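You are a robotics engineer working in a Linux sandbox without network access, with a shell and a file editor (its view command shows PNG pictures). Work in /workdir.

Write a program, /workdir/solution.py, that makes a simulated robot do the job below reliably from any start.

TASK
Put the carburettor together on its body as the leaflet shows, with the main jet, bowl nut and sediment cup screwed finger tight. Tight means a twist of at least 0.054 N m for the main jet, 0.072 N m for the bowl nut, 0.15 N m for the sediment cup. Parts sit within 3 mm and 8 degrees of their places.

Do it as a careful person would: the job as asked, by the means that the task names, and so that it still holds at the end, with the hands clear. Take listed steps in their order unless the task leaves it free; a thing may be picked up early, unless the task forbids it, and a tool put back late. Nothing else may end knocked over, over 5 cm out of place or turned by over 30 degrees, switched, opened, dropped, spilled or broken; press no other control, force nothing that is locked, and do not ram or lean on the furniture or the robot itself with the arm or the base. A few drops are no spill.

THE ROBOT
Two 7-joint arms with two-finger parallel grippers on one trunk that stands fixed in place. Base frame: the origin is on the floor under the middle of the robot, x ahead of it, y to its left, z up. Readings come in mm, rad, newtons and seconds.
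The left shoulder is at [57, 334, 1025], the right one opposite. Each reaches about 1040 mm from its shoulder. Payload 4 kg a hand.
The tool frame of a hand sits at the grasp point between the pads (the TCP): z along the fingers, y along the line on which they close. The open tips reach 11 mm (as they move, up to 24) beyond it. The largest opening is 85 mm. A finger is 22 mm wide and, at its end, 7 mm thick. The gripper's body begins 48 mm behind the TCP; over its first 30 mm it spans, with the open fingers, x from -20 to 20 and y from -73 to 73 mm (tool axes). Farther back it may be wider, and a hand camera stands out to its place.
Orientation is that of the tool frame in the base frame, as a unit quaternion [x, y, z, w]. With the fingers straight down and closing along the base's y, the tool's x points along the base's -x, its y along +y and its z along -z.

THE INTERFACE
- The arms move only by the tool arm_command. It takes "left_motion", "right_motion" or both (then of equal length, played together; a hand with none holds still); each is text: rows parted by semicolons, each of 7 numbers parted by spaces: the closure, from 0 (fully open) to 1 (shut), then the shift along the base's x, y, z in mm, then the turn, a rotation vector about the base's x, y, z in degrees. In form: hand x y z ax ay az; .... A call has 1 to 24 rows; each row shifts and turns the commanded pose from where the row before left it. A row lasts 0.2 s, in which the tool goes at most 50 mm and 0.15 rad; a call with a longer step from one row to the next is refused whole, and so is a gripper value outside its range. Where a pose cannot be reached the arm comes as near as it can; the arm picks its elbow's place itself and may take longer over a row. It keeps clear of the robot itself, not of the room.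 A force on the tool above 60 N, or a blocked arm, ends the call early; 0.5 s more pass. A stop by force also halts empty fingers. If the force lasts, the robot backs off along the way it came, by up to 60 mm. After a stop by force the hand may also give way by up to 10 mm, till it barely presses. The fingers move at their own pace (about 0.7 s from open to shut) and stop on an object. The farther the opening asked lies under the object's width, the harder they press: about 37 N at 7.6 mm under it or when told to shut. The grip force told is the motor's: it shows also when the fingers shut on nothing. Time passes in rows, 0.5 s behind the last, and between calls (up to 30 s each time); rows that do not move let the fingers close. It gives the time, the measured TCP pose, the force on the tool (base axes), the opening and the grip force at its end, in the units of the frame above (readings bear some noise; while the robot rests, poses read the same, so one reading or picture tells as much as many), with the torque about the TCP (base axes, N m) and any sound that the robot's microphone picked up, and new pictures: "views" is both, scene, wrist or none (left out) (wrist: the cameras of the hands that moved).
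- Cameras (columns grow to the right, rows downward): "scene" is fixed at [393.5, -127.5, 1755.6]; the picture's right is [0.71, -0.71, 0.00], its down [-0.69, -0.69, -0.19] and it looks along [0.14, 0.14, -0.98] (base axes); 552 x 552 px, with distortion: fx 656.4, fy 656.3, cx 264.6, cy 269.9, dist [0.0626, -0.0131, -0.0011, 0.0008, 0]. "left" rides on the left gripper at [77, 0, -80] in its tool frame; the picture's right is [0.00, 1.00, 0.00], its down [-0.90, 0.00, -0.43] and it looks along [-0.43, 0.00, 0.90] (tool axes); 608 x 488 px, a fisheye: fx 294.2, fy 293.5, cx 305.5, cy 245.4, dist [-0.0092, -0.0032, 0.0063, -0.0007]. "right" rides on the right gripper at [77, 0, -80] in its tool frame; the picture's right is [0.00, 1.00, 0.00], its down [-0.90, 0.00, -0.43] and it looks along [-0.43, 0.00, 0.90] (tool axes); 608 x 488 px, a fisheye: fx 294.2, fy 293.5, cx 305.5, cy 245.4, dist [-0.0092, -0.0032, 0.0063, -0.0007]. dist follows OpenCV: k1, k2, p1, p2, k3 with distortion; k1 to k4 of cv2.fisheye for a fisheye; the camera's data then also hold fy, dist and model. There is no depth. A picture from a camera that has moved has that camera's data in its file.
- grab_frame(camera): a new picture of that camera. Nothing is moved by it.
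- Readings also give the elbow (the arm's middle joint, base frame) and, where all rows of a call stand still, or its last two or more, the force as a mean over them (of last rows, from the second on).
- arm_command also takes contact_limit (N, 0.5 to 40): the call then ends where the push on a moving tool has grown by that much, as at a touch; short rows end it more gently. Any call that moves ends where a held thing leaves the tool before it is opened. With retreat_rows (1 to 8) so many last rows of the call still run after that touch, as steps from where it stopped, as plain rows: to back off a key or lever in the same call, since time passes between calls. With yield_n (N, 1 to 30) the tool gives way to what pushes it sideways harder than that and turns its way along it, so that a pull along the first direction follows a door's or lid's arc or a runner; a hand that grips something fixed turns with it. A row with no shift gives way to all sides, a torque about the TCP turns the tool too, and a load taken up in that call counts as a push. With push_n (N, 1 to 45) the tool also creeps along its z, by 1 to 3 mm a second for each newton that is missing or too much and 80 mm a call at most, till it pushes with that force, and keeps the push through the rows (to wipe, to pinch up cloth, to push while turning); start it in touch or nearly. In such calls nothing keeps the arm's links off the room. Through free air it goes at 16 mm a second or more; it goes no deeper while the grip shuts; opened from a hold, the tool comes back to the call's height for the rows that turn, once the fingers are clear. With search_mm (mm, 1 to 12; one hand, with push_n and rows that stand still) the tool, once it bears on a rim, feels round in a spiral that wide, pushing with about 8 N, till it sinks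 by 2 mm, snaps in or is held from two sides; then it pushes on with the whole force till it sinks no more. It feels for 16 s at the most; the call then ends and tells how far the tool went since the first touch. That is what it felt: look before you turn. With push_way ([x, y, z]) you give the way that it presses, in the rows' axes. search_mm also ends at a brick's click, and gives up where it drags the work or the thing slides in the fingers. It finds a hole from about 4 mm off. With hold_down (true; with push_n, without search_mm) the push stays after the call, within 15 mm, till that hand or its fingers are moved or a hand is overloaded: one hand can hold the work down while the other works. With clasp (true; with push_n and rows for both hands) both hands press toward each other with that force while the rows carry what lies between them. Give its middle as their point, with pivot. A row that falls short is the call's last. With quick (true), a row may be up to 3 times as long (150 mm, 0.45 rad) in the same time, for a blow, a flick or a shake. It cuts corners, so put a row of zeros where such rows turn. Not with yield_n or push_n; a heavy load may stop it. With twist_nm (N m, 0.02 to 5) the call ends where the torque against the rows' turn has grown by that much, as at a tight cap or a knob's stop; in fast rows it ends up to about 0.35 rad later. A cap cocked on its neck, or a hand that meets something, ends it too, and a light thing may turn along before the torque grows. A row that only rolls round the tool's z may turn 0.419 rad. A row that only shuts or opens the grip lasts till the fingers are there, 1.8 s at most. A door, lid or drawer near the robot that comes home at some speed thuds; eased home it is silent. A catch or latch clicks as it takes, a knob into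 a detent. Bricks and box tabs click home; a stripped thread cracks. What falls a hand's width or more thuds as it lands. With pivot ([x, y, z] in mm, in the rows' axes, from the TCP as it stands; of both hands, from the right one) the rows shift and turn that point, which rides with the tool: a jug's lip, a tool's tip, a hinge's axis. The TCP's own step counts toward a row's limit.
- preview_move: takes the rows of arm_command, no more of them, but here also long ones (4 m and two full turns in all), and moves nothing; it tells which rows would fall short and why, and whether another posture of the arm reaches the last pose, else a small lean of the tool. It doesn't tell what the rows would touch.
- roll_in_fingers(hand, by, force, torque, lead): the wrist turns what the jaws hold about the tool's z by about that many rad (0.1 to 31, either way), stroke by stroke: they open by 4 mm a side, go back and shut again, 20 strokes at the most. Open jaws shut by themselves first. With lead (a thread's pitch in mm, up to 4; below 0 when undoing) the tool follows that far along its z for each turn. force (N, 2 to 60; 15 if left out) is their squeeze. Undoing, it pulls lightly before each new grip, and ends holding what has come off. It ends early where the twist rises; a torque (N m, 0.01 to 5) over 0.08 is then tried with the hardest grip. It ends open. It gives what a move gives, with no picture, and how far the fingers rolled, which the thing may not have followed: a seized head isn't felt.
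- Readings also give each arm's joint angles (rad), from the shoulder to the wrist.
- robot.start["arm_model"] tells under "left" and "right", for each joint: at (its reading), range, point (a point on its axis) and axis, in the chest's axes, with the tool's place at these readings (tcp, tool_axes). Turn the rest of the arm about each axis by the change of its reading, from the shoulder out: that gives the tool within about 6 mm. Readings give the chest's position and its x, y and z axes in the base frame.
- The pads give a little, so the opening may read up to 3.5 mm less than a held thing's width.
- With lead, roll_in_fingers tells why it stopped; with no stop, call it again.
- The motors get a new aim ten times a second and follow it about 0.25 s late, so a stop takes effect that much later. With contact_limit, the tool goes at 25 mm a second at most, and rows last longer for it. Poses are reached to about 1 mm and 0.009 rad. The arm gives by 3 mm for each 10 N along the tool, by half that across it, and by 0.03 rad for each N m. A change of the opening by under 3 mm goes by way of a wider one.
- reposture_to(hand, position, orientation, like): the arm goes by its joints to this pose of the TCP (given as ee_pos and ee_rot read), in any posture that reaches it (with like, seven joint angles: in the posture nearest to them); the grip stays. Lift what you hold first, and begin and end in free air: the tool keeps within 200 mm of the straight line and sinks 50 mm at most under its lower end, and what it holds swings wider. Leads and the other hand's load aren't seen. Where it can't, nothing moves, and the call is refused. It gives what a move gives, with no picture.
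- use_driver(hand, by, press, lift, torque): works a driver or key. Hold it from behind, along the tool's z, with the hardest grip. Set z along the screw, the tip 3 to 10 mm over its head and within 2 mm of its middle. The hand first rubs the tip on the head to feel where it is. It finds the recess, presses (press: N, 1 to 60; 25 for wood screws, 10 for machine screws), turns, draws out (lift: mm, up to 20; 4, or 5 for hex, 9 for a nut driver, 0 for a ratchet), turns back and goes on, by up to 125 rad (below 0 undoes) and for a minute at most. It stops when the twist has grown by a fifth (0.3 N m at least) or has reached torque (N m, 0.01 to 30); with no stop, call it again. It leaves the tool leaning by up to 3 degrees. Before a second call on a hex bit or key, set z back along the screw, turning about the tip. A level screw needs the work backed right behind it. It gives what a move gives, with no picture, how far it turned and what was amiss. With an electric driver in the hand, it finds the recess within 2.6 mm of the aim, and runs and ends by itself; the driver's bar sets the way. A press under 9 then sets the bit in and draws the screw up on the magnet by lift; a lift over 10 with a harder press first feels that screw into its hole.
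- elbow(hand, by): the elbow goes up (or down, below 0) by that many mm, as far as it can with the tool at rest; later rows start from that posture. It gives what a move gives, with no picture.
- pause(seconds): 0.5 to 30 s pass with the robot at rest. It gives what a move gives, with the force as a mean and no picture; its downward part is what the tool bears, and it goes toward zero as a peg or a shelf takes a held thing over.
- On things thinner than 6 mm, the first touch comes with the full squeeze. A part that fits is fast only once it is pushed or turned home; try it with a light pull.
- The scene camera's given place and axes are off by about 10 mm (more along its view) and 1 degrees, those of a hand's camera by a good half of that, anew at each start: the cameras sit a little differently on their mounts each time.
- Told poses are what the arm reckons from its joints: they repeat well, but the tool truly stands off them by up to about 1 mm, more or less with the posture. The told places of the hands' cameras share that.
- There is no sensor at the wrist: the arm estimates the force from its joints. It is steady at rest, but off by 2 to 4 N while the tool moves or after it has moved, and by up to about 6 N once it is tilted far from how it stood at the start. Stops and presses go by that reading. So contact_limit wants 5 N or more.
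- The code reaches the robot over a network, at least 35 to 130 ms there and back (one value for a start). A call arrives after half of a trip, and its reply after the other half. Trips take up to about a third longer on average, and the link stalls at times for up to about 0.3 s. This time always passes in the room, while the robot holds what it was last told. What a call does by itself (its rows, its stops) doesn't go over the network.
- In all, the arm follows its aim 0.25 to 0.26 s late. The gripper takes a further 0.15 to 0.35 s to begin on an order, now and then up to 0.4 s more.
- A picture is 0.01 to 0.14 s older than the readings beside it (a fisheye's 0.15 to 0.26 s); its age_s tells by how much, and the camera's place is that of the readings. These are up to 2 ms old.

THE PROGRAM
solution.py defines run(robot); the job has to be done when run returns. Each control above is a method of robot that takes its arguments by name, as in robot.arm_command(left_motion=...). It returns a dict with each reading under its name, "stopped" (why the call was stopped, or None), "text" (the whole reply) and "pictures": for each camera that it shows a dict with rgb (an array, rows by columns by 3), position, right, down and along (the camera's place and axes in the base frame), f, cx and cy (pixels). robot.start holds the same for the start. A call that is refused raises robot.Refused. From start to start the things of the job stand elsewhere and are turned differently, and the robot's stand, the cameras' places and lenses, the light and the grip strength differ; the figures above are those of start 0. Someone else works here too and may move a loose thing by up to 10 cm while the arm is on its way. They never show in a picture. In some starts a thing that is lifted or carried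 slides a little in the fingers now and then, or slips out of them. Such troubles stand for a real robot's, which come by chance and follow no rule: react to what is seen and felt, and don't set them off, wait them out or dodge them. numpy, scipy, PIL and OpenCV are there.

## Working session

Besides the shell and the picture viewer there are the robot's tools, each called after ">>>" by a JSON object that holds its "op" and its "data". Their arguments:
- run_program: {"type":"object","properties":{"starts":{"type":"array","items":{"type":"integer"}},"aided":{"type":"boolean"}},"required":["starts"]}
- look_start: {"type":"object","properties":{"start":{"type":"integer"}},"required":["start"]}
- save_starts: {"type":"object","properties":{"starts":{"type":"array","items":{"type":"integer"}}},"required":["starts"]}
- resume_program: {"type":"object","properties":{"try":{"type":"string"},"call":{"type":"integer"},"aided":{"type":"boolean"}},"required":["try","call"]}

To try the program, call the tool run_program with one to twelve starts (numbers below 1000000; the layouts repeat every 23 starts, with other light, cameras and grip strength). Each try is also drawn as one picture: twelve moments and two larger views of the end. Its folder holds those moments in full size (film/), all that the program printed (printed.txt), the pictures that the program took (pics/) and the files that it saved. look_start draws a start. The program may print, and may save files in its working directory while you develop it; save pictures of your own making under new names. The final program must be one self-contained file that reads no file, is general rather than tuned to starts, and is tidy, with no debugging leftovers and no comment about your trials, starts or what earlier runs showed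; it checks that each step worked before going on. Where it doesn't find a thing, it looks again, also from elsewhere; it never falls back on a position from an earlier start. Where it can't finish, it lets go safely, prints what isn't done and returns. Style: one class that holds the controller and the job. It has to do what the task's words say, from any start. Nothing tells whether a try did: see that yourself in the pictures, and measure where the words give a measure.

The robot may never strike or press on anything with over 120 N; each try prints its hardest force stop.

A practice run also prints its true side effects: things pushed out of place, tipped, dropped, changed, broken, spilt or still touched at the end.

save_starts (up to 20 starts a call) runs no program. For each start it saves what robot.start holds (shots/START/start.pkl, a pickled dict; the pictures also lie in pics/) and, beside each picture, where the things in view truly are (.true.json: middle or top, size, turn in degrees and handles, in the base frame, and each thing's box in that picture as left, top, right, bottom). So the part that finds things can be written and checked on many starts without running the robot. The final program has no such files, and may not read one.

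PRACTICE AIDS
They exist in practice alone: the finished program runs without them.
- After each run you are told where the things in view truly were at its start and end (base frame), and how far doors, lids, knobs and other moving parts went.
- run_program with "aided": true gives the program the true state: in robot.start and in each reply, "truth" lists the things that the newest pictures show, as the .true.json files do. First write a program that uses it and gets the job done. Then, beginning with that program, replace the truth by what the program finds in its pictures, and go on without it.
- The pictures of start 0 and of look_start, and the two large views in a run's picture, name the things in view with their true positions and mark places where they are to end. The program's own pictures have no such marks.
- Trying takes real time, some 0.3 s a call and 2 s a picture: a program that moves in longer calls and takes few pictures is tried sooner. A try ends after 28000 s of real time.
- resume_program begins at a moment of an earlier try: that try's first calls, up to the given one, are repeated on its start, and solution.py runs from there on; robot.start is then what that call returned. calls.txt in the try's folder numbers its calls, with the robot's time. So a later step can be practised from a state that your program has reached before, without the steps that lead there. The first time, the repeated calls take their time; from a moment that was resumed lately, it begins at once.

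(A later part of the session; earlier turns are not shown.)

```bash
cd /workdir; ls; ls src dev runs; wc -l src/*; cat src/a_geometry.py
```

```text
dev
pics
runs
shots
solution.py
src
start0
v
dev:
C15.pkl
C16.pkl
C18.pkl
C9.pkl
__pycache__
ba.py
base.py
bodies.json
bodies.py
dims.py
dims2.py
drops.txt
e.txt
explore.py
kin.py
lib.py
meas.py
proto.py
sheet.py
show.py
t1.py
t2.py

runs:
003_start0
004_start18
005_start15
005_start16
005_start18
005_start9
006_start18
007_start18
008_start18
009_start18
010_start18
011_start18
012_start18
013_start18
014_start18
015_start18
016_start18
017_start18
018_start18
019_start18
020_start18
021_start18
022_start18
023_start18
024_start18
025_start18
026_start18
027_start1
027_start8
028_start0
028_start11
028_start15
028_start16
028_start20
028_start9

src:
a_geometry.py
b_models.py
c_vision.py
d_head.py
e_motion.py
h_collect.py
  144 src/a_geometry.py
   78 src/b_models.py
  247 src/c_vision.py
   25 src/d_head.py
  144 src/e_motion.py
   39 src/h_collect.py
  677 total
"""Puts a float carburettor together with the right hand and its camera.

Every thing on the table is a model of simple prisms. The models are found in the pictures by
their edges and colours, and they also tell where the hand has room. Lengths are in mm and
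angles in degrees. A model's z axis points up as it sits in the finished carburettor.
"""
from types import SimpleNamespace as Record

import cv2
import numpy as np
from scipy.spatial.transform import Rotation

X, Y, Z = np.eye(3)
# Materials. ANY is for solids that only stand for the room something takes.
BRASS, STEEL, CAST, CREAM, BLACK, RED, GREEN, BLUE, MESH, PAINT, WOOD, PAPER, ANY = range(13)


def unit(vectors):
    return vectors / (np.linalg.norm(vectors, axis=-1, keepdims=True) + 1e-12)


def wrap(angle):
    return (angle + 180) % 360 - 180


def bearing(vector):
    return np.degrees(np.arctan2(vector[1], vector[0]))


def turn(degrees):
    """The matrix of a rotation vector."""
    return Rotation.from_rotvec(degrees, degrees=True).as_matrix()


def turn_between(start, end):
    return Rotation.from_matrix(end @ start.T).as_rotvec(degrees=True)


def hand_axes(heading, lean):
    """Tool axes: the camera is on the heading's side, and the fingers lean toward it."""
    return turn(heading * Z) @ turn(-lean * Y) @ np.diag([1., -1., -1.])


def grid(*spans, step):
    """Offsets that reach so far to both sides along each axis."""
    ticks = [np.arange(-(span // step), span // step + 1) * step for span in spans]
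    return np.stack(np.meshgrid(*ticks), -1).reshape(-1, len(spans))


def solid(foot, head, low, high, material, bore=0., middle=(0, 0)):
    """The solid between two level convex outlines, with an upright round bore at its middle."""
    return Record(material=material, bore=bore, middle=np.array(middle, float),
                  bottom=np.c_[foot, np.full(len(foot), low)],
                  top=np.c_[head, np.full(len(head), high)])


def circle(radius, at=(0, 0), sides=36):
    angles = (np.arange(sides) + .5) * 2 * np.pi / sides
    return radius * np.c_[np.cos(angles), np.sin(angles)] + at


def oblong(left, right, front, back):
    return np.array([[left, front], [right, front], [right, back], [left, back]], float)


def disc(radius, low, high, material, at=(0, 0), bore=0., top_radius=None):
    return solid(circle(radius, at), circle(top_radius or radius, at), low, high, material, bore, at)


def hexagon(across, low, high, material, bore=0.):
    outline = circle(across / np.sqrt(3), sides=6)
    return solid(outline, outline, low, high, material, bore)


def block(left, right, front, back, low, high, material):
    outline = oblong(left, right, front, back)
    return solid(outline, outline, low, high, material, middle=outline.mean(0))


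def model(*solids, step=.7):
    """Samples of the solids' edges and faces, and the planes that bound each solid."""
    edges, faces, hulls = [], [], []

    def shares(length):
        count = max(1, round(length / step))
        return (np.arange(count)[:, None] + .5) / count

    def add_edge(start, end, one, other):
        length = np.linalg.norm(end - start)
        along = shares(length)
        weight = length / len(along) * (piece.material != ANY)
        edges.extend([*point, *(end - start) / length, *one, *other, weight]
                     for point in start + along * (end - start))

    def add_face(a, b, c, d, normal, material):
        width = np.linalg.norm(b - a + c - d) / 2
        height = np.linalg.norm(d - a + c - b) / 2
        u, v = shares(width / 2), shares(height / 2)[:, None]
        points = ((1 - v) * (a + u * (b - a)) + v * (d + u * (c - d))).reshape(-1, 3)
        faces.extend([*point, *normal, material, width * height / len(points)] for point in points)

    for piece in solids:
        bottom, top, sides = piece.bottom, piece.top, len(piece.top)
        normals = unit(np.cross(np.roll(bottom, -1, 0) - bottom, top - bottom))
        if piece.bore < .6 * np.linalg.norm(top[0, :2] - piece.middle):
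            reaches = np.r_[(normals * top).sum(1), top[0, 2], -bottom[0, 2]]
            hulls.append((np.vstack([normals, Z, -Z]), reaches))
        for i in range(sides):
            add_face(bottom[i - 1], bottom[i], top[i], top[i - 1], normals[i - 1], piece.material)
            add_edge(bottom[i], top[i], normals[i - 1], normals[i])
        for rim, facing in (top, Z), (bottom, -Z):
            centre = np.r_[piece.middle, rim[0, 2]]
            inner = centre + piece.bore * unit(rim - centre)
            for i in range(sides):
                add_edge(rim[i - 1], rim[i], normals[i - 1], facing)
                add_face(rim[i - 1], rim[i], inner[i], inner[i - 1], facing, piece.material)
            mouth = np.c_[circle(piece.bore, piece.middle), np.full(36, rim[0, 2])]
            for i in range(36 if piece.bore else 0):
                add_edge(mouth[i - 1], mouth[i], facing, unit(centre - mouth[i]))
    edges = np.array(edges)
    return Record(edges=edges, faces=np.array(faces), hulls=hulls, radius=np.linalg.norm(edges[:, :3], axis=1).max())


def placed(shape, origin, axes=np.eye(3)):
    return Record(shape=shape, origin=np.array(origin, float), axes=axes)


def in_world(thing, points):
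    return np.asarray(points) @ thing.axes.T + thing.origin


def in_thing(thing, points):
    return (np.asarray(points) - thing.origin) @ thing.axes


def paced(steps, pace):
    """The same way in rows of at most pace mm and 8 degrees that set off and end gently."""
    effort = np.maximum(np.linalg.norm(steps[:, :3], axis=1) / pace,
                        np.linalg.norm(steps[:, 3:], axis=1) / 8) + 1e-6
    rows = np.r_[.4, np.ones(int(effort.sum()) + 1), .4]
    marks = np.r_[0, np.cumsum(rows)] * effort.sum() / rows.sum()
    sums = np.vstack([np.zeros(6), np.cumsum(steps, 0)])
    way = [np.interp(marks, np.r_[0, np.cumsum(effort)], column) for column in sums.T]
    return np.diff(np.transpose(way), axis=0)
```

```bash
cd /workdir; cat src/b_models.py
```

```text
SEAT, BOSS = (0, -15.5), (68, 0)
BODY = model(
    block(-59.3, 94.3, -44.3, 47.3, 0, 6, PAINT),
    *[disc(4.6, 6, 7, STEEL, (x, y)) for x in (-50, 85) for y in (-35, 38)],
    block(-35, 35, 33.4, 38.6, 6, 52.5, PAINT),
    block(-29, 29, -33, 33, 12, 47, ANY),
    block(30, 55, -7, 7, 41, 54, ANY),
    disc(32, 54.3, 60, CAST),
    disc(26.4, 60, 66, CAST, bore=24),
    disc(6.9, 60, 79, CAST),
    disc(6.9, 79, 80, CAST, bore=3.25, top_radius=6),
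    disc(5.2, 60, 65, BRASS, SEAT, bore=3),
    block(-8.8, -5.5, -23.1, -16, 60, 83, CAST),
    block(5.5, 8.8, -23.1, -16, 60, 83, CAST),
    disc(14.9, 41, 60, CAST, BOSS),
    disc(9, 60, 68, CAST, BOSS, bore=6.35),
    block(65, 71, -35, -15, 45, 51, ANY),
    step=1.5)
LEAFLET = model(solid(oblong(-210, 210, 0, 193), oblong(-210, 210, 134, 136), 0, 265, PAPER, middle=(0, 135)), step=5)
FLOAT_OUTLINE = np.array([turn(angle * Z)[:2, 0] * 22.8 for angle in np.linspace(61, 299, 25)])
BOARDS = {
    'jet board': model(block(-85, 85, -55, 55, 0, 12, WOOD), block(-24, -16, 14, 38, 12, 20, WOOD),
                       block(56, 64, 8.5, 43.5, 12, 20, WOOD), disc(2, 12, 20, WOOD, (20, 26)), step=1.5),
    'seal board': model(block(-42, 42, -42, 42, 0, 10, WOOD), block(-20, -12, -34, 34, 10, 18, WOOD),
                        block(12, 20, -34, 34, 10, 18, WOOD), step=1.5),
    'notched rest': model(block(-16, 16, -16, 16, 0, 4.6, WOOD), block(-6, 6, -6, 6, 4.6, 15, WOOD))}
SHAPES = {
    'float bowl': model(disc(29.2, -15, 13.3, BRASS), disc(29.2, 13.3, 14.6, BRASS, bore=3, top_radius=28), step=1),
    'float': model(solid(FLOAT_OUTLINE, FLOAT_OUTLINE, -7.8, 7.8, CREAM, bore=7.7),
                   block(11, 23.2, -4.8, 4.8, 1.3, 2.2, STEEL), step=1),
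    'bowl seal': model(disc(29.6, -.4, .4, BLACK, bore=26.7), step=1),
    'cup seal': model(disc(13.5, -.8, 1, GREEN, bore=9.9)),
    'fibre washer': model(disc(7.8, -.6, 1, RED, bore=3.1)),
    'sediment cup': model(disc(12.9, -16.5, 7, CAST), disc(12.9, 7, 9, CAST, top_radius=11.8),
                          hexagon(15.4, 9, 16.5, CAST)),
    'fuel strainer': model(disc(5.9, -11, -9.8, BLUE, bore=3.5), disc(5.9, -9.8, -1.1, MESH), disc(5.9, -1.1, .8, BLUE),
                           disc(5.9, .8, 8.6, MESH), disc(5.9, 8.6, 11, BLUE)),
    'main jet': model(disc(2.6, -14, -9, BRASS), hexagon(11.7, -9, 1, BRASS), disc(2.3, 1, 13.8, BRASS)),
    'bowl nut': model(hexagon(14, -5.5, 5.5, STEEL, bore=2.7)),
    'emulsion tube': model(disc(2.9, -9.6, 9.2, BRASS), disc(2.9, 9.2, 10, BRASS, top_radius=2.1)),
    'hinge pin': model(disc(1.4, -13, 13, STEEL)),
    'float needle': model(disc(1.1, -10, -8, RED, top_radius=2.7), disc(2.7, -8, 9.7, STEEL))}


def fingertip(gap):
    """How far the fingertips reach beyond the TCP at this opening."""
    return np.sqrt(57.15 ** 2 - (gap / 2 - 5.4) ** 2) - 32.95


def hand_boxes(gap):
    """The low and high corners of boxes that enclose the +y half of the hand, in tool axes."""
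    inner, tip = gap / 2, fingertip(gap)
    boxes = np.array([[-11, inner, tip - 38, 11, inner + 7.5, tip],
                      [-9, inner, tip - 45, 9, inner + 14, tip - 9],
                      [-15, inner, -60, 15, inner + 33, tip - 41],
                      [-20, 0, -80, 20, 73, -42],
                      [-42, 0, -140, 42, 50, -78],
                      [0, 0, -125, 105, 30, -65],
                      [-50, 0, -360, 50, 50, -140]])
    return boxes[:, :3], boxes[:, 3:]


# For each material: log(red / green), log(blue / green) and log(green), then the spread of each.
COLOURS = np.array([[.15, -.55, -.2, .09, .2, .6],
                    [.01, -.02, -.1, .04, .05, .8],
                    [.01, -.03, -.1, .03, .04, .6],
                    [.02, -.12, .5, .04, .06, .35],
                    [.06, -.1, -1., .1, .14, .35],
                    [.62, -.2, -.35, .2, .13, .4],
                    [-.35, -.38, -.1, .18, .12, .4],
                    [-.25, .33, -.2, .15, .14, .45],
                    [-.05, .1, -.1, .07, .11, .55],
                    [-.21, .21, -.35, .07, .06, .45],
                    [.17, -.31, .25, .045, .07, .4],
                    [.01, -.03, .55, .05, .06, .25]], np.float32)
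FAINT, COLOUR_WEIGHT = .025, .25
```

```bash
cd /workdir; cat src/c_vision.py
```

```text
def new_view(picture, tcp, axes, gap):
    """A hand picture with its edge and colour maps, both relative to the table's grey."""
    rgb = cv2.GaussianBlur(picture['rgb'].astype(np.float32), (0, 0), .7) + 4
    pixels = rgb[20:330:4, 90:520:4].reshape(-1, 3)
    pixels = pixels[(pixels[:, 1] > 50) & (pixels[:, 1] < 210)]
    tints = np.log(pixels[:, [0, 2]] / pixels[:, 1:2])
    tint = np.zeros(2)
    for spread in .25, .15, .1, .06:
        distance = np.linalg.norm(tints - tint, axis=1)
        plain = distance <= max(spread, np.percentile(distance, 5))
        tint = np.median(tints[plain], axis=0)
    rgb /= np.median(pixels[plain], axis=0)
    across, down = (cv2.Sobel(rgb, -1, *order) / 8 for order in ((1, 0), (0, 1)))
    red, green, blue = np.log(rgb).transpose(2, 0, 1)
    low, high = hand_boxes(gap)
    boxes = [np.r_[side * np.eye(3), -side * np.eye(3)] for side in (np.ones(3), np.array([1, -1, 1]))]
    hand = Record(hulls=[(planes, np.r_[b, -a] + .6) for planes in boxes for a, b in zip(low[:4], high[:4])],
                  radius=110)
    return Record(
        slopes=np.dstack([(a * b).mean(2) for a, b in ((across, across), (across, down), (down, down))]),
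        colours=np.dstack([red - green, blue - green, green]),
        told=Rotation.from_matrix(np.transpose([picture[k] for k in ('right', 'down', 'along')])).as_matrix(),
        focal=np.array([picture['f'], picture['fy']]), centre=np.array([picture['cx'], picture['cy']]),
        distortion=np.r_[picture['dist'][::-1], 1], hand=placed(hand, tcp, axes))


def mounted(view, mount):
    """The view from a camera that sits at mount: its place from the TCP and its turn, in told axes."""
    return Record(**{**vars(view), 'eye': view.hand.origin + view.told @ mount[:3],
                     'facing': view.told @ turn(mount[3:])})


def project(view, points):
    local = (points - view.eye) @ view.facing
    aside = np.hypot(local[..., :1], local[..., 1:2]) + 1e-9
    angle = np.minimum(np.arctan2(aside, local[..., 2:]), 1.3)
    return local[..., :2] / aside * angle * np.polyval(view.distortion, angle ** 2) * view.focal + view.centre


def rays(view, pixels):
    plane = (pixels - view.centre) / view.focal
    bent = np.linalg.norm(plane, axis=1, keepdims=True) + 1e-9
    angle = bent / np.polyval(view.distortion, bent ** 2)
    return np.c_[plane / bent * np.sin(angle), np.cos(angle)] @ view.facing.T


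def sample(image, pixels):
    """The image's values at an array of pixels with two leading axes."""
    return cv2.remap(image, pixels.astype(np.float32), None, cv2.INTER_LINEAR, borderMode=cv2.BORDER_REPLICATE)


def in_sight(view, points, things):
    """Which points the picture shows, neither behind the hand nor behind one of the things."""
    pixels = project(view, points)
    free = (np.linalg.norm((pixels - view.centre) / view.focal, axis=1) < 1) & (abs(pixels[:, 1] - 244) < 238)
    for thing in [view.hand, *things]:
        start = in_thing(thing, points)
        way = in_thing(thing, view.eye) - start
        nearest = start + way * (-(start * way).sum(1) / (way * way).sum(1)).clip(0, 1)[:, None]
        if not (np.linalg.norm(nearest, axis=1) < thing.shape.radius).any():
            continue
        for normals, reaches in thing.shape.hulls:
            rate = way @ normals.T + 1e-9
            crossing = (reaches - .15 - start @ normals.T) / rate
            free &= (np.where(rate < 0, crossing, 0).max(1).clip(0) > np.where(rate > 0, crossing, 1).min(1))
    return free


def shown(thing, view, others, count):
    """Evenly spread samples of the edges and of the faces that the view shows of a thing."""
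    eye = in_thing(thing, view.eye)
    edges, faces = thing.shape.edges, thing.shape.faces
    sight = unit(eye - edges[:, :3])
    one, other = (edges[:, 6:9] * sight).sum(1), (edges[:, 9:12] * sight).sum(1)
    sharp = (edges[:, 6:9] * edges[:, 9:12]).sum(1) < .9
    drawn = (one * other < 0) | sharp & (one + other > 0)
    lengths = drawn * edges[:, 12] * np.linalg.norm(np.cross(sight, edges[:, 3:6]), axis=1)
    areas = faces[:, 7] * (faces[:, 3:6] * unit(eye - faces[:, :3])).sum(1).clip(0) * (faces[:, 6] != ANY)
    kept = []
    for samples, weights in (edges, lengths), (faces, areas):
        sums = np.cumsum(weights)
        samples = samples[np.searchsorted(sums, (np.arange(count) + .5) / count * sums[-1])]
        kept.append(samples[in_sight(view, in_world(thing, samples[:, :3]), [thing, *others])])
    return kept


def edge_normals(thing, view, edges):
    """Where edge samples lie in the picture, and the directions across them."""
    pixels = project(view, in_world(thing, edges[:, :3]))
    along = unit(project(view, in_world(thing, edges[:, :3] + .05 * edges[:, 3:6])) - pixels)
    return pixels, along[:, ::-1] * [1, -1]


def edge_slopes(view, pixels, normals):
    """The picture's slope across and along edges with these normals."""
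    xx, xy, yy = np.moveaxis(sample(view.slopes, pixels), -1, 0)
    x, y = normals.T
    across = xx * x * x + 2 * xy * x * y + yy * y * y
    return np.sqrt(across.clip(0)), np.sqrt((xx + yy - across).clip(0))


def colour_match(colours, materials):
    """From 1 for the colour of each material down to -1 for a quite different one."""
    middle, spread = COLOURS[materials, :3], COLOURS[materials, 3:]
    return 2 / (1 + (((colours - middle) / spread) ** 2).sum(-1) ** 2 / 40) - 1


def scores(thing, views, others=(), shifts=np.zeros((1, 3)), count=90):
    """How well the thing's edges and colours agree with the views, at each of the shifts."""
    total, weights = np.zeros((2, len(shifts))), 1e-9
    for view in views:
        edges, faces = shown(thing, view, others, count)
        if min(len(edges), len(faces)) < count / 8:
            continue
        pixels = project(view, in_world(thing, edges[:, :3]) + shifts[:, None])
        across, along = edge_slopes(view, pixels, edge_normals(thing, view, edges)[1])
        colours = sample(view.colours, project(view, in_world(thing, faces[:, :3]) + shifts[:, None]))
        weight = len(edges) / np.linalg.norm(view.eye - thing.origin) ** 2
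        total[0] += weight * (across / (across + FAINT) - along / (along + FAINT)).mean(1)
        total[1] += weight * colour_match(colours, faces[:, 6].astype(int)).mean(1)
        weights += weight
    return total / weights


def matches(thing, view, others, reach, count):
    """For the thing's edge samples, the edges in the picture within reach pixels."""
    edges = shown(thing, view, others, count)[0]
    if len(edges) < 5:
        return []
    pixels, normals = edge_normals(thing, view, edges)
    offsets = np.arange(-reach - .5, reach + .6, .5)
    across, along = edge_slopes(view, pixels + offsets[:, None, None] * normals, normals)
    before, here, after = across[:-3], across[1:-2], across[2:-1]
    merit = (across / (across + FAINT) - along / (along + FAINT))[1:-2] * (here > before) * (here >= after)
    best = (merit / (1 + (offsets[1:-2, None] / reach) ** 2)).argmax(0)
    column = np.arange(len(edges))
    left, top, right = (across[np.clip(best + k, 0, len(offsets) - 1), column] for k in (-1, 1, 3))
    offset = offsets[best + 1] + (.5 * (right - left) / (2 * top - left - right + 1e-9)).clip(-.5, .5)
    return [Record(view=view, points=edges[:, :3], normals=normals,
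                   pixels=pixels + offset[:, None] * normals, weights=merit[best, column].clip(0))]


def shifted(thing, change):
    return placed(thing.shape, thing.origin + change[:3], turn(change[3:6]) @ thing.axes)


def solve(residuals, weights, slack, spread, change=None):
    """The change of some values, each within about its slack, that best cancels the residuals."""
    change = np.zeros(len(slack)) if change is None else change
    free = np.diag(slack)[np.flatnonzero(slack)]
    scaled = np.linalg.lstsq(free.T, change, rcond=None)[0]
    for _ in range(4):
        misses = residuals(scaled @ free)
        rates = np.array([residuals(scaled @ free + 1e-4 * row) - misses for row in free]) * 1e4
        trust = weights / (1 + (misses / spread) ** 2)
        scaled -= np.linalg.solve((rates * trust) @ rates.T + np.eye(len(free)), rates @ (trust * misses) + scaled)
    return scaled @ free


def misses(thing, found, mount=None):
    """By how many pixels the thing's edges miss those that were found."""
    return np.concatenate([
        ((project(m.view if mount is None else mounted(m.view, mount), in_world(thing, m.points)) - m.pixels)
         * m.normals).sum(1) for m in found])


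def refine(thing, views, others, slack, reaches=(4, 2.5, 1.5), count=250):
    """The thing shifted and turned, within the six slacks, so that its edges fit the views."""
    change = np.zeros(6)
    for reach in reaches:
        found = [m for view in views for m in matches(shifted(thing, change), view, others, reach, count)]
        if found:
            change = solve(lambda x: misses(shifted(thing, x), found),
                           np.concatenate([m.weights for m in found]), slack, reach / 3, change)
    return shifted(thing, change)


def merit(thing, views, others=(), shifts=np.zeros((1, 3)), count=200):
    return np.array([1, COLOUR_WEIGHT]) @ scores(thing, views, others, shifts, count)


def search(starts, views, others, span, slack, keep=3):
    """The best fit to the views, and its merit, from any of the starts shifted level by up to span."""
    step = span / 6
    shifts = grid(span, span, 0, step=step)
    options = []
    for thing in starts:
        merits = merit(thing, views, others, shifts, 60)
        options.append((merits.max(), placed(thing.shape, thing.origin + shifts[merits.argmax()], thing.axes)))
    pixels = step * max(view.focal[0] / np.linalg.norm(view.eye - starts[0].origin) for view in views)
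    reaches = np.geomspace(max(3, 2 * pixels), 1.5, 3 + int(pixels > 3))
    fits = [refine(thing, views, others, slack, reaches, 150)
            for _, thing in sorted(options, key=lambda option: -option[0])[:keep]]
    return max(((merit(thing, views, others)[0], thing) for thing in fits), key=lambda option: option[0])


def spots(shape, views, height, others, count):
    """The likeliest places, at this height, for a thing of this shape's colours and size."""
    areas = np.bincount(shape.faces[:, 6].astype(int), shape.faces[:, 7], ANY + 1)[:ANY]
    size = np.sqrt(areas.sum() / 6)
    found = []
    for view in views:
        blur = max(2.5, .35 * size * view.focal[0] / (view.eye[2] - height))
        evidence = np.max([colour_match(view.colours, m) for m in np.flatnonzero(areas > .15 * areas.sum())], 0).clip(0)
        if size < 30:
            slopes = view.slopes * (evidence / (view.slopes[..., 0] + view.slopes[..., 2] + 2 * FAINT ** 2))[..., None]
            xx, xy, yy = cv2.GaussianBlur(slopes, (0, 0), blur).transpose(2, 0, 1)
            evidence = xx + yy - np.hypot(xx - yy, 2 * xy)
        else:
            evidence = cv2.GaussianBlur(evidence, (0, 0), blur)
        rows, columns = np.nonzero((evidence == cv2.dilate(evidence, np.ones((7, 7)))) & (evidence > .03))
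        sights = rays(view, np.c_[columns, rows])
        points = view.eye + sights * ((height - view.eye[2]) / np.minimum(sights[:, 2:], -.01))
        free = in_sight(view, points, others) & (sights[:, 2] < -.45)
        found += zip(evidence[rows, columns][free], points[free])
    if not found:
        return []
    strengths, points = map(np.array, zip(*found))
    near = np.linalg.norm(points[:, None] - points, axis=2) < 6 + size / 3
    best = []
    while len(best) < count and strengths.any():
        group = near[(near @ strengths).argmax()] * strengths
        best.append(group @ points / group.sum())
        strengths = strengths * (np.linalg.norm(points - best[-1], axis=1) > 8 + size / 2) * (group == 0)
    return best


def calibrate(body, views, mount):
    """The body's place and the camera's mount, from views of the body from all sides."""
    found = []
    for view in views:
        view = [mounted(view, mount)]
        shifts = grid(16, 16, 0, step=1.)
        own = placed(BODY, body.origin + shifts[merit(body, view, (), shifts).argmax()], body.axes)
        own = refine(own, view, (), [5, 5, 10, 1, 1, 3], (5, 3, 2), 600)
        found += matches(own, view[0], (), 2, 600)
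    slack = [20, 20, 20, 0, 0, 5, 6, 6, 6, 1, 1, 1]
    change = None
    for spread in 10, 3, 1, .5, .5:
        change = solve(lambda x: misses(shifted(body, x), found, mount + x[6:]),
                       np.concatenate([m.weights for m in found]), slack, spread, change)
        if spread <= 1:
            found = [m for view in views
                     for m in matches(shifted(body, change), mounted(view, mount + change[6:]), (), 2, 1200)]
    return shifted(body, change), mount + change[6:]
```

```bash
cd /workdir; cat src/d_head.py src/e_motion.py src/h_collect.py; cat dev/lib.py
```

```text
LEAST_RADIUS, MOST_ROLL = 262, 160
PARKED = np.array([200, 70, 175])
# Ways from pose to pose: so far drawn in, so far raised, and whether the hand is set upright.
DETOURS = [(inward, upward, upright) for inward, upward in (
    (0, 0), (0, 40), (0, 80), (70, 40), (70, 100), (140, 100), (70, 200), (140, 300)) for upright in (0, 1)]


class Assembly:
    """The robot's controller and the job."""

    def __init__(self, robot):
        self.robot = robot
        self.state = {}
        self.note(robot.start)
        arm = robot.start['arm_model']['right']
        joints = np.array(arm['point'])
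        self.shoulder = np.r_[joints[0, :2], joints[1, 2]] + robot.start['chest position']
        self.links = np.linalg.norm(joints[[3, 5]] - joints[[1, 3]], axis=1)
        self.hand_length = np.linalg.norm(arm['tcp'] - joints[5])
        self.closure = 0.
        self.table = 740.
        self.things = {}
        self.held = self.grip = None

    # ---- the arm ----

    def note(self, reply):
        self.state.update(reply)
        self.tcp = np.array(self.state['right_ee_pos'])
        self.axes = Rotation.from_quat(self.state['right_ee_rot']).as_matrix()
        self.gap = self.state['right_finger_gap']
        return self.state['stopped']

    def send(self, steps, **options):
        """Plays rows of shifts and turns; returns why they were stopped, or None."""
        rows = [' '.join(f'{value:.4f}' for value in (self.closure, *step)) for step in steps]
        for first in range(0, len(rows), 24):
            motion = ';'.join(rows[first:first + 24])
            if self.note(self.robot.arm_command(right_motion=motion, **options)):
                break
        return self.state['stopped']

    def open_to(self, gap):
        self.closure = float(np.clip(1 - gap / 85, 0, 1))
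        self.send([np.zeros(6)])

    def move(self, tcp, axes=None, pace=20, **options):
        """A straight move, at most pace mm a row."""
        step = np.r_[tcp - self.tcp, np.zeros(3) if axes is None else turn_between(self.axes, axes)]
        count = int(max(np.linalg.norm(step[:3]) / pace, np.linalg.norm(step[3:]) / 8)) + 1
        return self.send([step / count] * count, **options)

    def polar(self, tcp, axes):
        """A pose as the wrist's radius and azimuth about the shoulder, height, roll and lean."""
        wrist = tcp - self.hand_length * axes[:, 2] - self.shoulder
        heading = bearing(np.cross(Z, axes[:, 1]))
        forward = turn(heading * Z) @ X
        lean = np.degrees(np.arctan2(forward @ axes[:, 2], -axes[2, 2]))
        return np.array([np.hypot(*wrist[:2]), bearing(wrist), tcp[2],
                         wrap(heading - bearing(wrist)), lean])

    def cartesian(self, radius, azimuth, height, roll, lean):
        """The inverse of polar, with the radius kept to what the arm can do."""
        axes = hand_axes(azimuth + roll, lean)
        rise = height - self.hand_length * axes[2, 2] - self.shoulder[2]
        radius = np.clip(radius, LEAST_RADIUS, np.sqrt((self.links.sum() - 4) ** 2 - rise ** 2))
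        wrist = self.shoulder + turn(azimuth * Z) @ [radius, 0, rise]
        return wrist + self.hand_length * axes[:, 2], axes

    def posture(self, tcp, axes):
        """The joint angles for a pose, with the elbow at its highest."""
        wrist = tcp - self.hand_length * axes[:, 2] - self.shoulder
        upper, fore, span = *self.links, np.linalg.norm(wrist)
        bend = np.arccos(np.clip((span ** 2 - upper ** 2 - fore ** 2) / (2 * upper * fore), -1, 1))
        pitch = np.arccos(wrist[2] / span) - np.arctan2(fore * np.sin(bend), upper + fore * np.cos(bend))
        azimuth = np.arctan2(wrist[1], wrist[0])
        forearm = Rotation.from_euler('ZY', [azimuth, pitch + bend]).as_matrix()
        swing, flex, roll = Rotation.from_matrix(forearm.T @ axes * [-1, -1, 1]).as_euler('ZYZ')
        return np.array([azimuth, pitch, 0, bend, -swing, flex, -roll])

    def reachable(self, tcp, axes, most_roll=MOST_ROLL):
        """Whether the arm can take the pose with its wrist neither straight nor at a stop."""
        place = self.polar(tcp, axes)
        swing, flex, roll = np.degrees(self.posture(tcp, axes)[4:])
        return (np.linalg.norm(self.cartesian(*place)[0] - tcp) < .1 and 11 < flex < 113
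                and abs(swing) < 110 and max(abs(roll), abs(place[3])) <= most_roll)

    def obstacles(self, without=()):
        """Points on the surfaces of all known things."""
        clouds = [in_world(thing, thing.shape.faces[::len(thing.shape.faces) // 3000 + 1, :3])
                  for name, thing in self.things.items() if name not in without]
        return np.vstack([np.zeros((1, 3))] + clouds)

    def room(self, tcp, axes, gap, points, load=None):
        """The least distance from the hand and its load to the points."""
        local = (points - tcp) @ axes
        local[:, 1] = abs(local[:, 1])
        low, high = hand_boxes(gap)
        if load is not None:
            low, high = np.vstack([low, load.min(0)]), np.vstack([high, abs(load).max(0)])
        local = local[((local > low.min(0) - 30) & (local < high.max(0) + 30)).all(1), None]
        outside = np.maximum(np.maximum(low - local, local - high), 0)
        return np.sqrt((outside ** 2).sum(-1).min(initial=900))

    def travel(self, tcp, axes):
        """Goes to a pose in free air, round or over whatever is in the way."""
        start, end = self.polar(self.tcp, self.axes), self.polar(tcp, axes)
        wrist = np.degrees(self.state['right_joint angles'][6])
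        start[3] = wrist + wrap(start[3] - wrist)
        points = self.obstacles(without=[self.held])
        load = None if self.held is None else in_world(self.grip, self.grip.shape.faces[:, :3])
        span = np.linalg.norm(tcp - self.tcp) / 20 + abs(end - start)[3:].max() / 8
        routes = []
        for inward, upward, upright in DETOURS:
            shares = np.linspace(0, 1, int(span + (inward + upward) / 10) + 4)
            bulge = np.minimum(1, 5 * np.minimum(shares, 1 - shares))
            ahead = np.clip(1.2 * shares - .1, 0, 1) if upward else shares
            places = start + np.outer(ahead, end - start) + np.outer(bulge, [-inward, 0, upward, 0, 0])
            places[:, 4] -= upright * bulge * places[:, 4].clip(0)
            route = [self.cartesian(*place) for place in places]
            rooms = np.array([self.room(*pose, self.gap, points, load) for pose in route])
            wanted = np.minimum(22, np.minimum(rooms[0] + 100 * shares, rooms[-1] + 100 * (1 - shares)))
            awkward = sum(not self.reachable(*pose, 180) for pose in route[1:-1])
            routes.append(((rooms - wanted).min() - 2 * min(awkward, 5), route))
            if routes[-1][0] > -2:
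                break
        poses = [(self.tcp, self.axes)] + max(routes, key=lambda option: option[0])[1][1:]
        steps = np.array([np.r_[b[0] - a[0], turn_between(a[1], b[1])] for a, b in zip(poses, poses[1:])])
        stopped = self.send(paced(steps, 45 if self.held is None else 30))
        self.raise_elbow()
        return stopped

    def raise_elbow(self):
        highest = self.shoulder[2] + self.links[0] * np.cos(self.posture(self.tcp, self.axes)[1])
        droop = highest - self.state['right_elbow'][2]
        if droop > 30:
            self.note(self.robot.elbow(hand='right', by=droop - 5))

    def viewpoint(self, target, roll=0, lean=-10, back=75, aside=0):
        """The free pose nearest to the wished one whose fingers point at the target."""
        options = []
        for extra in 0, 25, 50, 100, 200:
            for turned in range(-150, 151, 15):
                for leaned in range(-30, 61, 10):
                    axes = hand_axes(bearing(target - self.shoulder) + turned, leaned)
                    wished = target - axes @ [0, aside, back + extra]
                    cost = abs(turned - roll) / 3 + abs(leaned - lean) + extra
                    options.append((cost, wished, axes))
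        points = self.obstacles()
        best = np.inf, None
        for cost, wished, axes in sorted(options, key=lambda option: option[0]):
            if cost >= best[0]:
                break
            pose = self.cartesian(*self.polar(wished, axes))
            cost += 1.5 * np.linalg.norm(pose[0] - wished)
            if (cost < best[0] and pose[0][2] > self.table + 55 and self.reachable(*pose)
                    and self.room(*pose, self.gap, points) > 14):
                best = cost, pose
        return best[1]

    def park_left_hand(self):
        start = np.array(self.state['left_ee_pos'])
        shoulder = self.shoulder * [1, -1, 1]
        swing = wrap(bearing(PARKED) - bearing(start - shoulder))
        step = np.r_[shoulder + PARKED - start, 0, 0, swing] / 20
        row = ' '.join(f'{value:.3f}' for value in (0, *step))
        self.note(self.robot.arm_command(left_motion=';'.join([row] * 20)))

import sys, pickle, json, time
YAW45=(0,1,2,3,5,10,12,13,14,17,22)
class Collect(Assembly):
    def log(s,tag):
        r=s.state; print('%.0f'%r['time_s'],tag,s.tcp,s.polar(s.tcp,s.axes).round(),'elb',r['right_elbow'],'q',r['right_joint angles'],r['stopped'] or '','SHORT' if 'reach' in r['text'] else '')
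    def shot(s,tag):
        s.note(s.robot.pause(seconds=0.5)); g=s.robot.grab_frame(camera='right'); p=g['pictures']['right']
        p.update(tag=tag,P=s.tcp,R=s.axes,gap=s.gap,truth=g.get('truth')); s.shots.append(p); s.log(tag)
        for t in g.get('truth',[]): s.T[t['name']]=t
    def look(s,target,roll,lean,back,tag,aside=0):
        P,R=s.viewpoint(target,roll,lean,back,aside)
        if s.travel(P,R) or 'reach' in s.state['text']: s.log('TROUBLE'); print(s.state['text'][:0])
        s.shot(tag); e=np.linalg.norm(s.tcp-P)
        if e>3: print('MISS',e)
    def run(s):
        sys.stdout=open('log.txt','w',buffering=1); s.shots=[]
        k=min(range(23),key=lambda k:np.linalg.norm(np.array(pickle.load(open(f'/workdir/shots/{k}/start.pkl','rb'))['right_ee_pos'])-s.tcp))
        s.T={}
        for c in ['scene','left','right']:
            for t in json.load(open(f'/workdir/shots/{k}/pics/000_{c}.true.json'))['things']: s.T[t['name']]=t
        B=json.load(open('/workdir/dev/bodies.json')); B['0']=[692,26]; B['8']=[406,-571]; B['19']=[456,-172]
        Rb=turn((-45 if k in YAW45 else -90)*Z); c=np.r_[B[str(k)][:2],740]; body=placed(BODY,c-Rb@[17.5,1.3,0],Rb)
        print('layout',k); s.park_left_hand(); print(s.state['left_ee_pos'],s.state['left_elbow'],s.state['text'][:0])
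        s.shot('start'); s.move(np.r_[s.tcp[:2],max(1060,s.tcp[2])])
        pl=s.polar(c,hand_axes(0,0)); s.travel(*s.cartesian(pl[0]-110,pl[1],1060,0,10)); s.shot('overview')
        s.things['body']=body
        L=s.T.get('carburettor leaflet'); 
        if L: R=turn(L['yaw']*Z); s.things['leaflet']=placed(LEAFLET,np.r_[L['centre'][:2],740]-R@[0,96,0],R)
        else: s.things['leaflet']=placed(LEAFLET,c+Rb@[0,65,0],Rb)
        mid=in_world(body,[17,0,55])
        for roll,lean,aside in (0,10,0),(-75,30,45),(-150,-10,-20),(0,-20,-55),(75,30,-45),(150,-10,20): s.look(mid,roll,lean,85,'body',aside)
        for x in (320,190,0,-190,-320): s.look(in_world(body,[17+x,-60-40*(x==0),0]),0,10,150,'survey')
        names=[n for n in s.T if n in('emulsion tube','float needle','float','hinge pin','bowl seal','float bowl','fibre washer','fuel strainer','cup seal','main jet','bowl nut','sediment cup')]
        for n in sorted(names,key=lambda n:in_thing(body,s.T[n]['centre'])[0]):
            t=np.array(s.T[n]['centre'],float)
            s.look(t,0,-10,75,n); s.look(t,np.random.choice([-90,-45,45,90]),0,55,n)
        pickle.dump(s.shots,open('shots.pkl','wb')); s.move(s.tcp+100*Z)
def run(robot): Collect(robot).run()
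import pickle,json,sys,time,glob,os
from sheet import sheet,draw
import base
for f in ('a_geometry','b_models','c_vision'): exec(compile(open(f'/workdir/src/{f}.py').read(),f,'exec'))
np.set_printoptions(precision=2,suppress=True,linewidth=170)
YAW45=(0,1,2,3,5,10,12,13,14,17,22)
def rough(k):
    B=json.load(open('/workdir/dev/bodies.json')); B['0']=[692,26]; B['8']=[406,-571]; B['19']=[456,-172]
    Rb=turn((-45 if k in YAW45 else -90)*Z); return placed(BODY,np.r_[B[str(k)][:2],740]-Rb@[17.5,1.3,0],Rb)
def load(run,sel=lambda p:True):
    S=[p for p in pickle.load(open(f'/workdir/runs/{run}/shots.pkl','rb')) if sel(p)]; V=[]
    for p in S:
        v=new_view(p,p['P'],p['R'],p['gap']); v.rgb=p['rgb']; v.tag=p['tag']; v.truth=p.get('truth'); V.append(v)
    return V,np.r_[(S[0]['position']-S[0]['P'])@V[0].told,0,0,0]
def overlay(v,things,centre,half,n=400,others=(),count=400):
    c=project(v,np.array(centre,float)); r=half*294/np.linalg.norm(v.eye-centre); k=n/(2*r)
    im=cv2.warpAffine(v.rgb,np.float32([[k,0,(r-c[0])*k],[0,k,(r-c[1])*k]]),(n,n),flags=cv2.INTER_CUBIC)
    for t in things:
        e=shown(t,v,others,count)[0]
        if len(e): draw(im,(project(v,in_world(t,e[:,:3]))-c+r)*k,(255,0,255))
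    return im
def calib(run):
    f=f'/workdir/runs/{run}/cal.pkl'; k=int(run.split('start')[1])%23
    if not os.path.exists(f):
        V,m=load(run,lambda p:p['tag'] in('body','survey')); b,m=calibrate(rough(k),V[:6],m); b,m=calibrate(b,V,m)
        pickle.dump((b.origin,b.axes,m),open(f,'wb'))
    o,a,m=pickle.load(open(f,'rb')); return placed(BODY,o,a),m
def get(run,sel=lambda p:True):
    b,m=calib(run); return [mounted(v,m) for v in load(run,sel)[0]],b
def tru(v,name=None):
    for t in v.truth or []:
        if t['name']==(name or v.tag): return t
RUNS=[os.path.basename(r) for r in sorted(glob.glob('/workdir/runs/02[789]_*'))]
def truthing(t):
    n=t['name']; c=np.array(t['centre'],float); R=turn(t['yaw']*Z)
    if n=='float': R=turn((t['yaw']-90)*Z)
    if n=='hinge pin': R=R@turn(90*Y)
    if n=='carburettor leaflet': return placed(LEAFLET,np.r_[c[:2],740]-R@[0,96,0],R)
    if 'board' in n or 'rest' in n: c[2]=740
    return placed({**SHAPES,**BOARDS}[n],c,R)
def alltruth(V):
    T={}
    for v in V:
        for t in v.truth or []: T.setdefault(t['name'],t)
    return T
```

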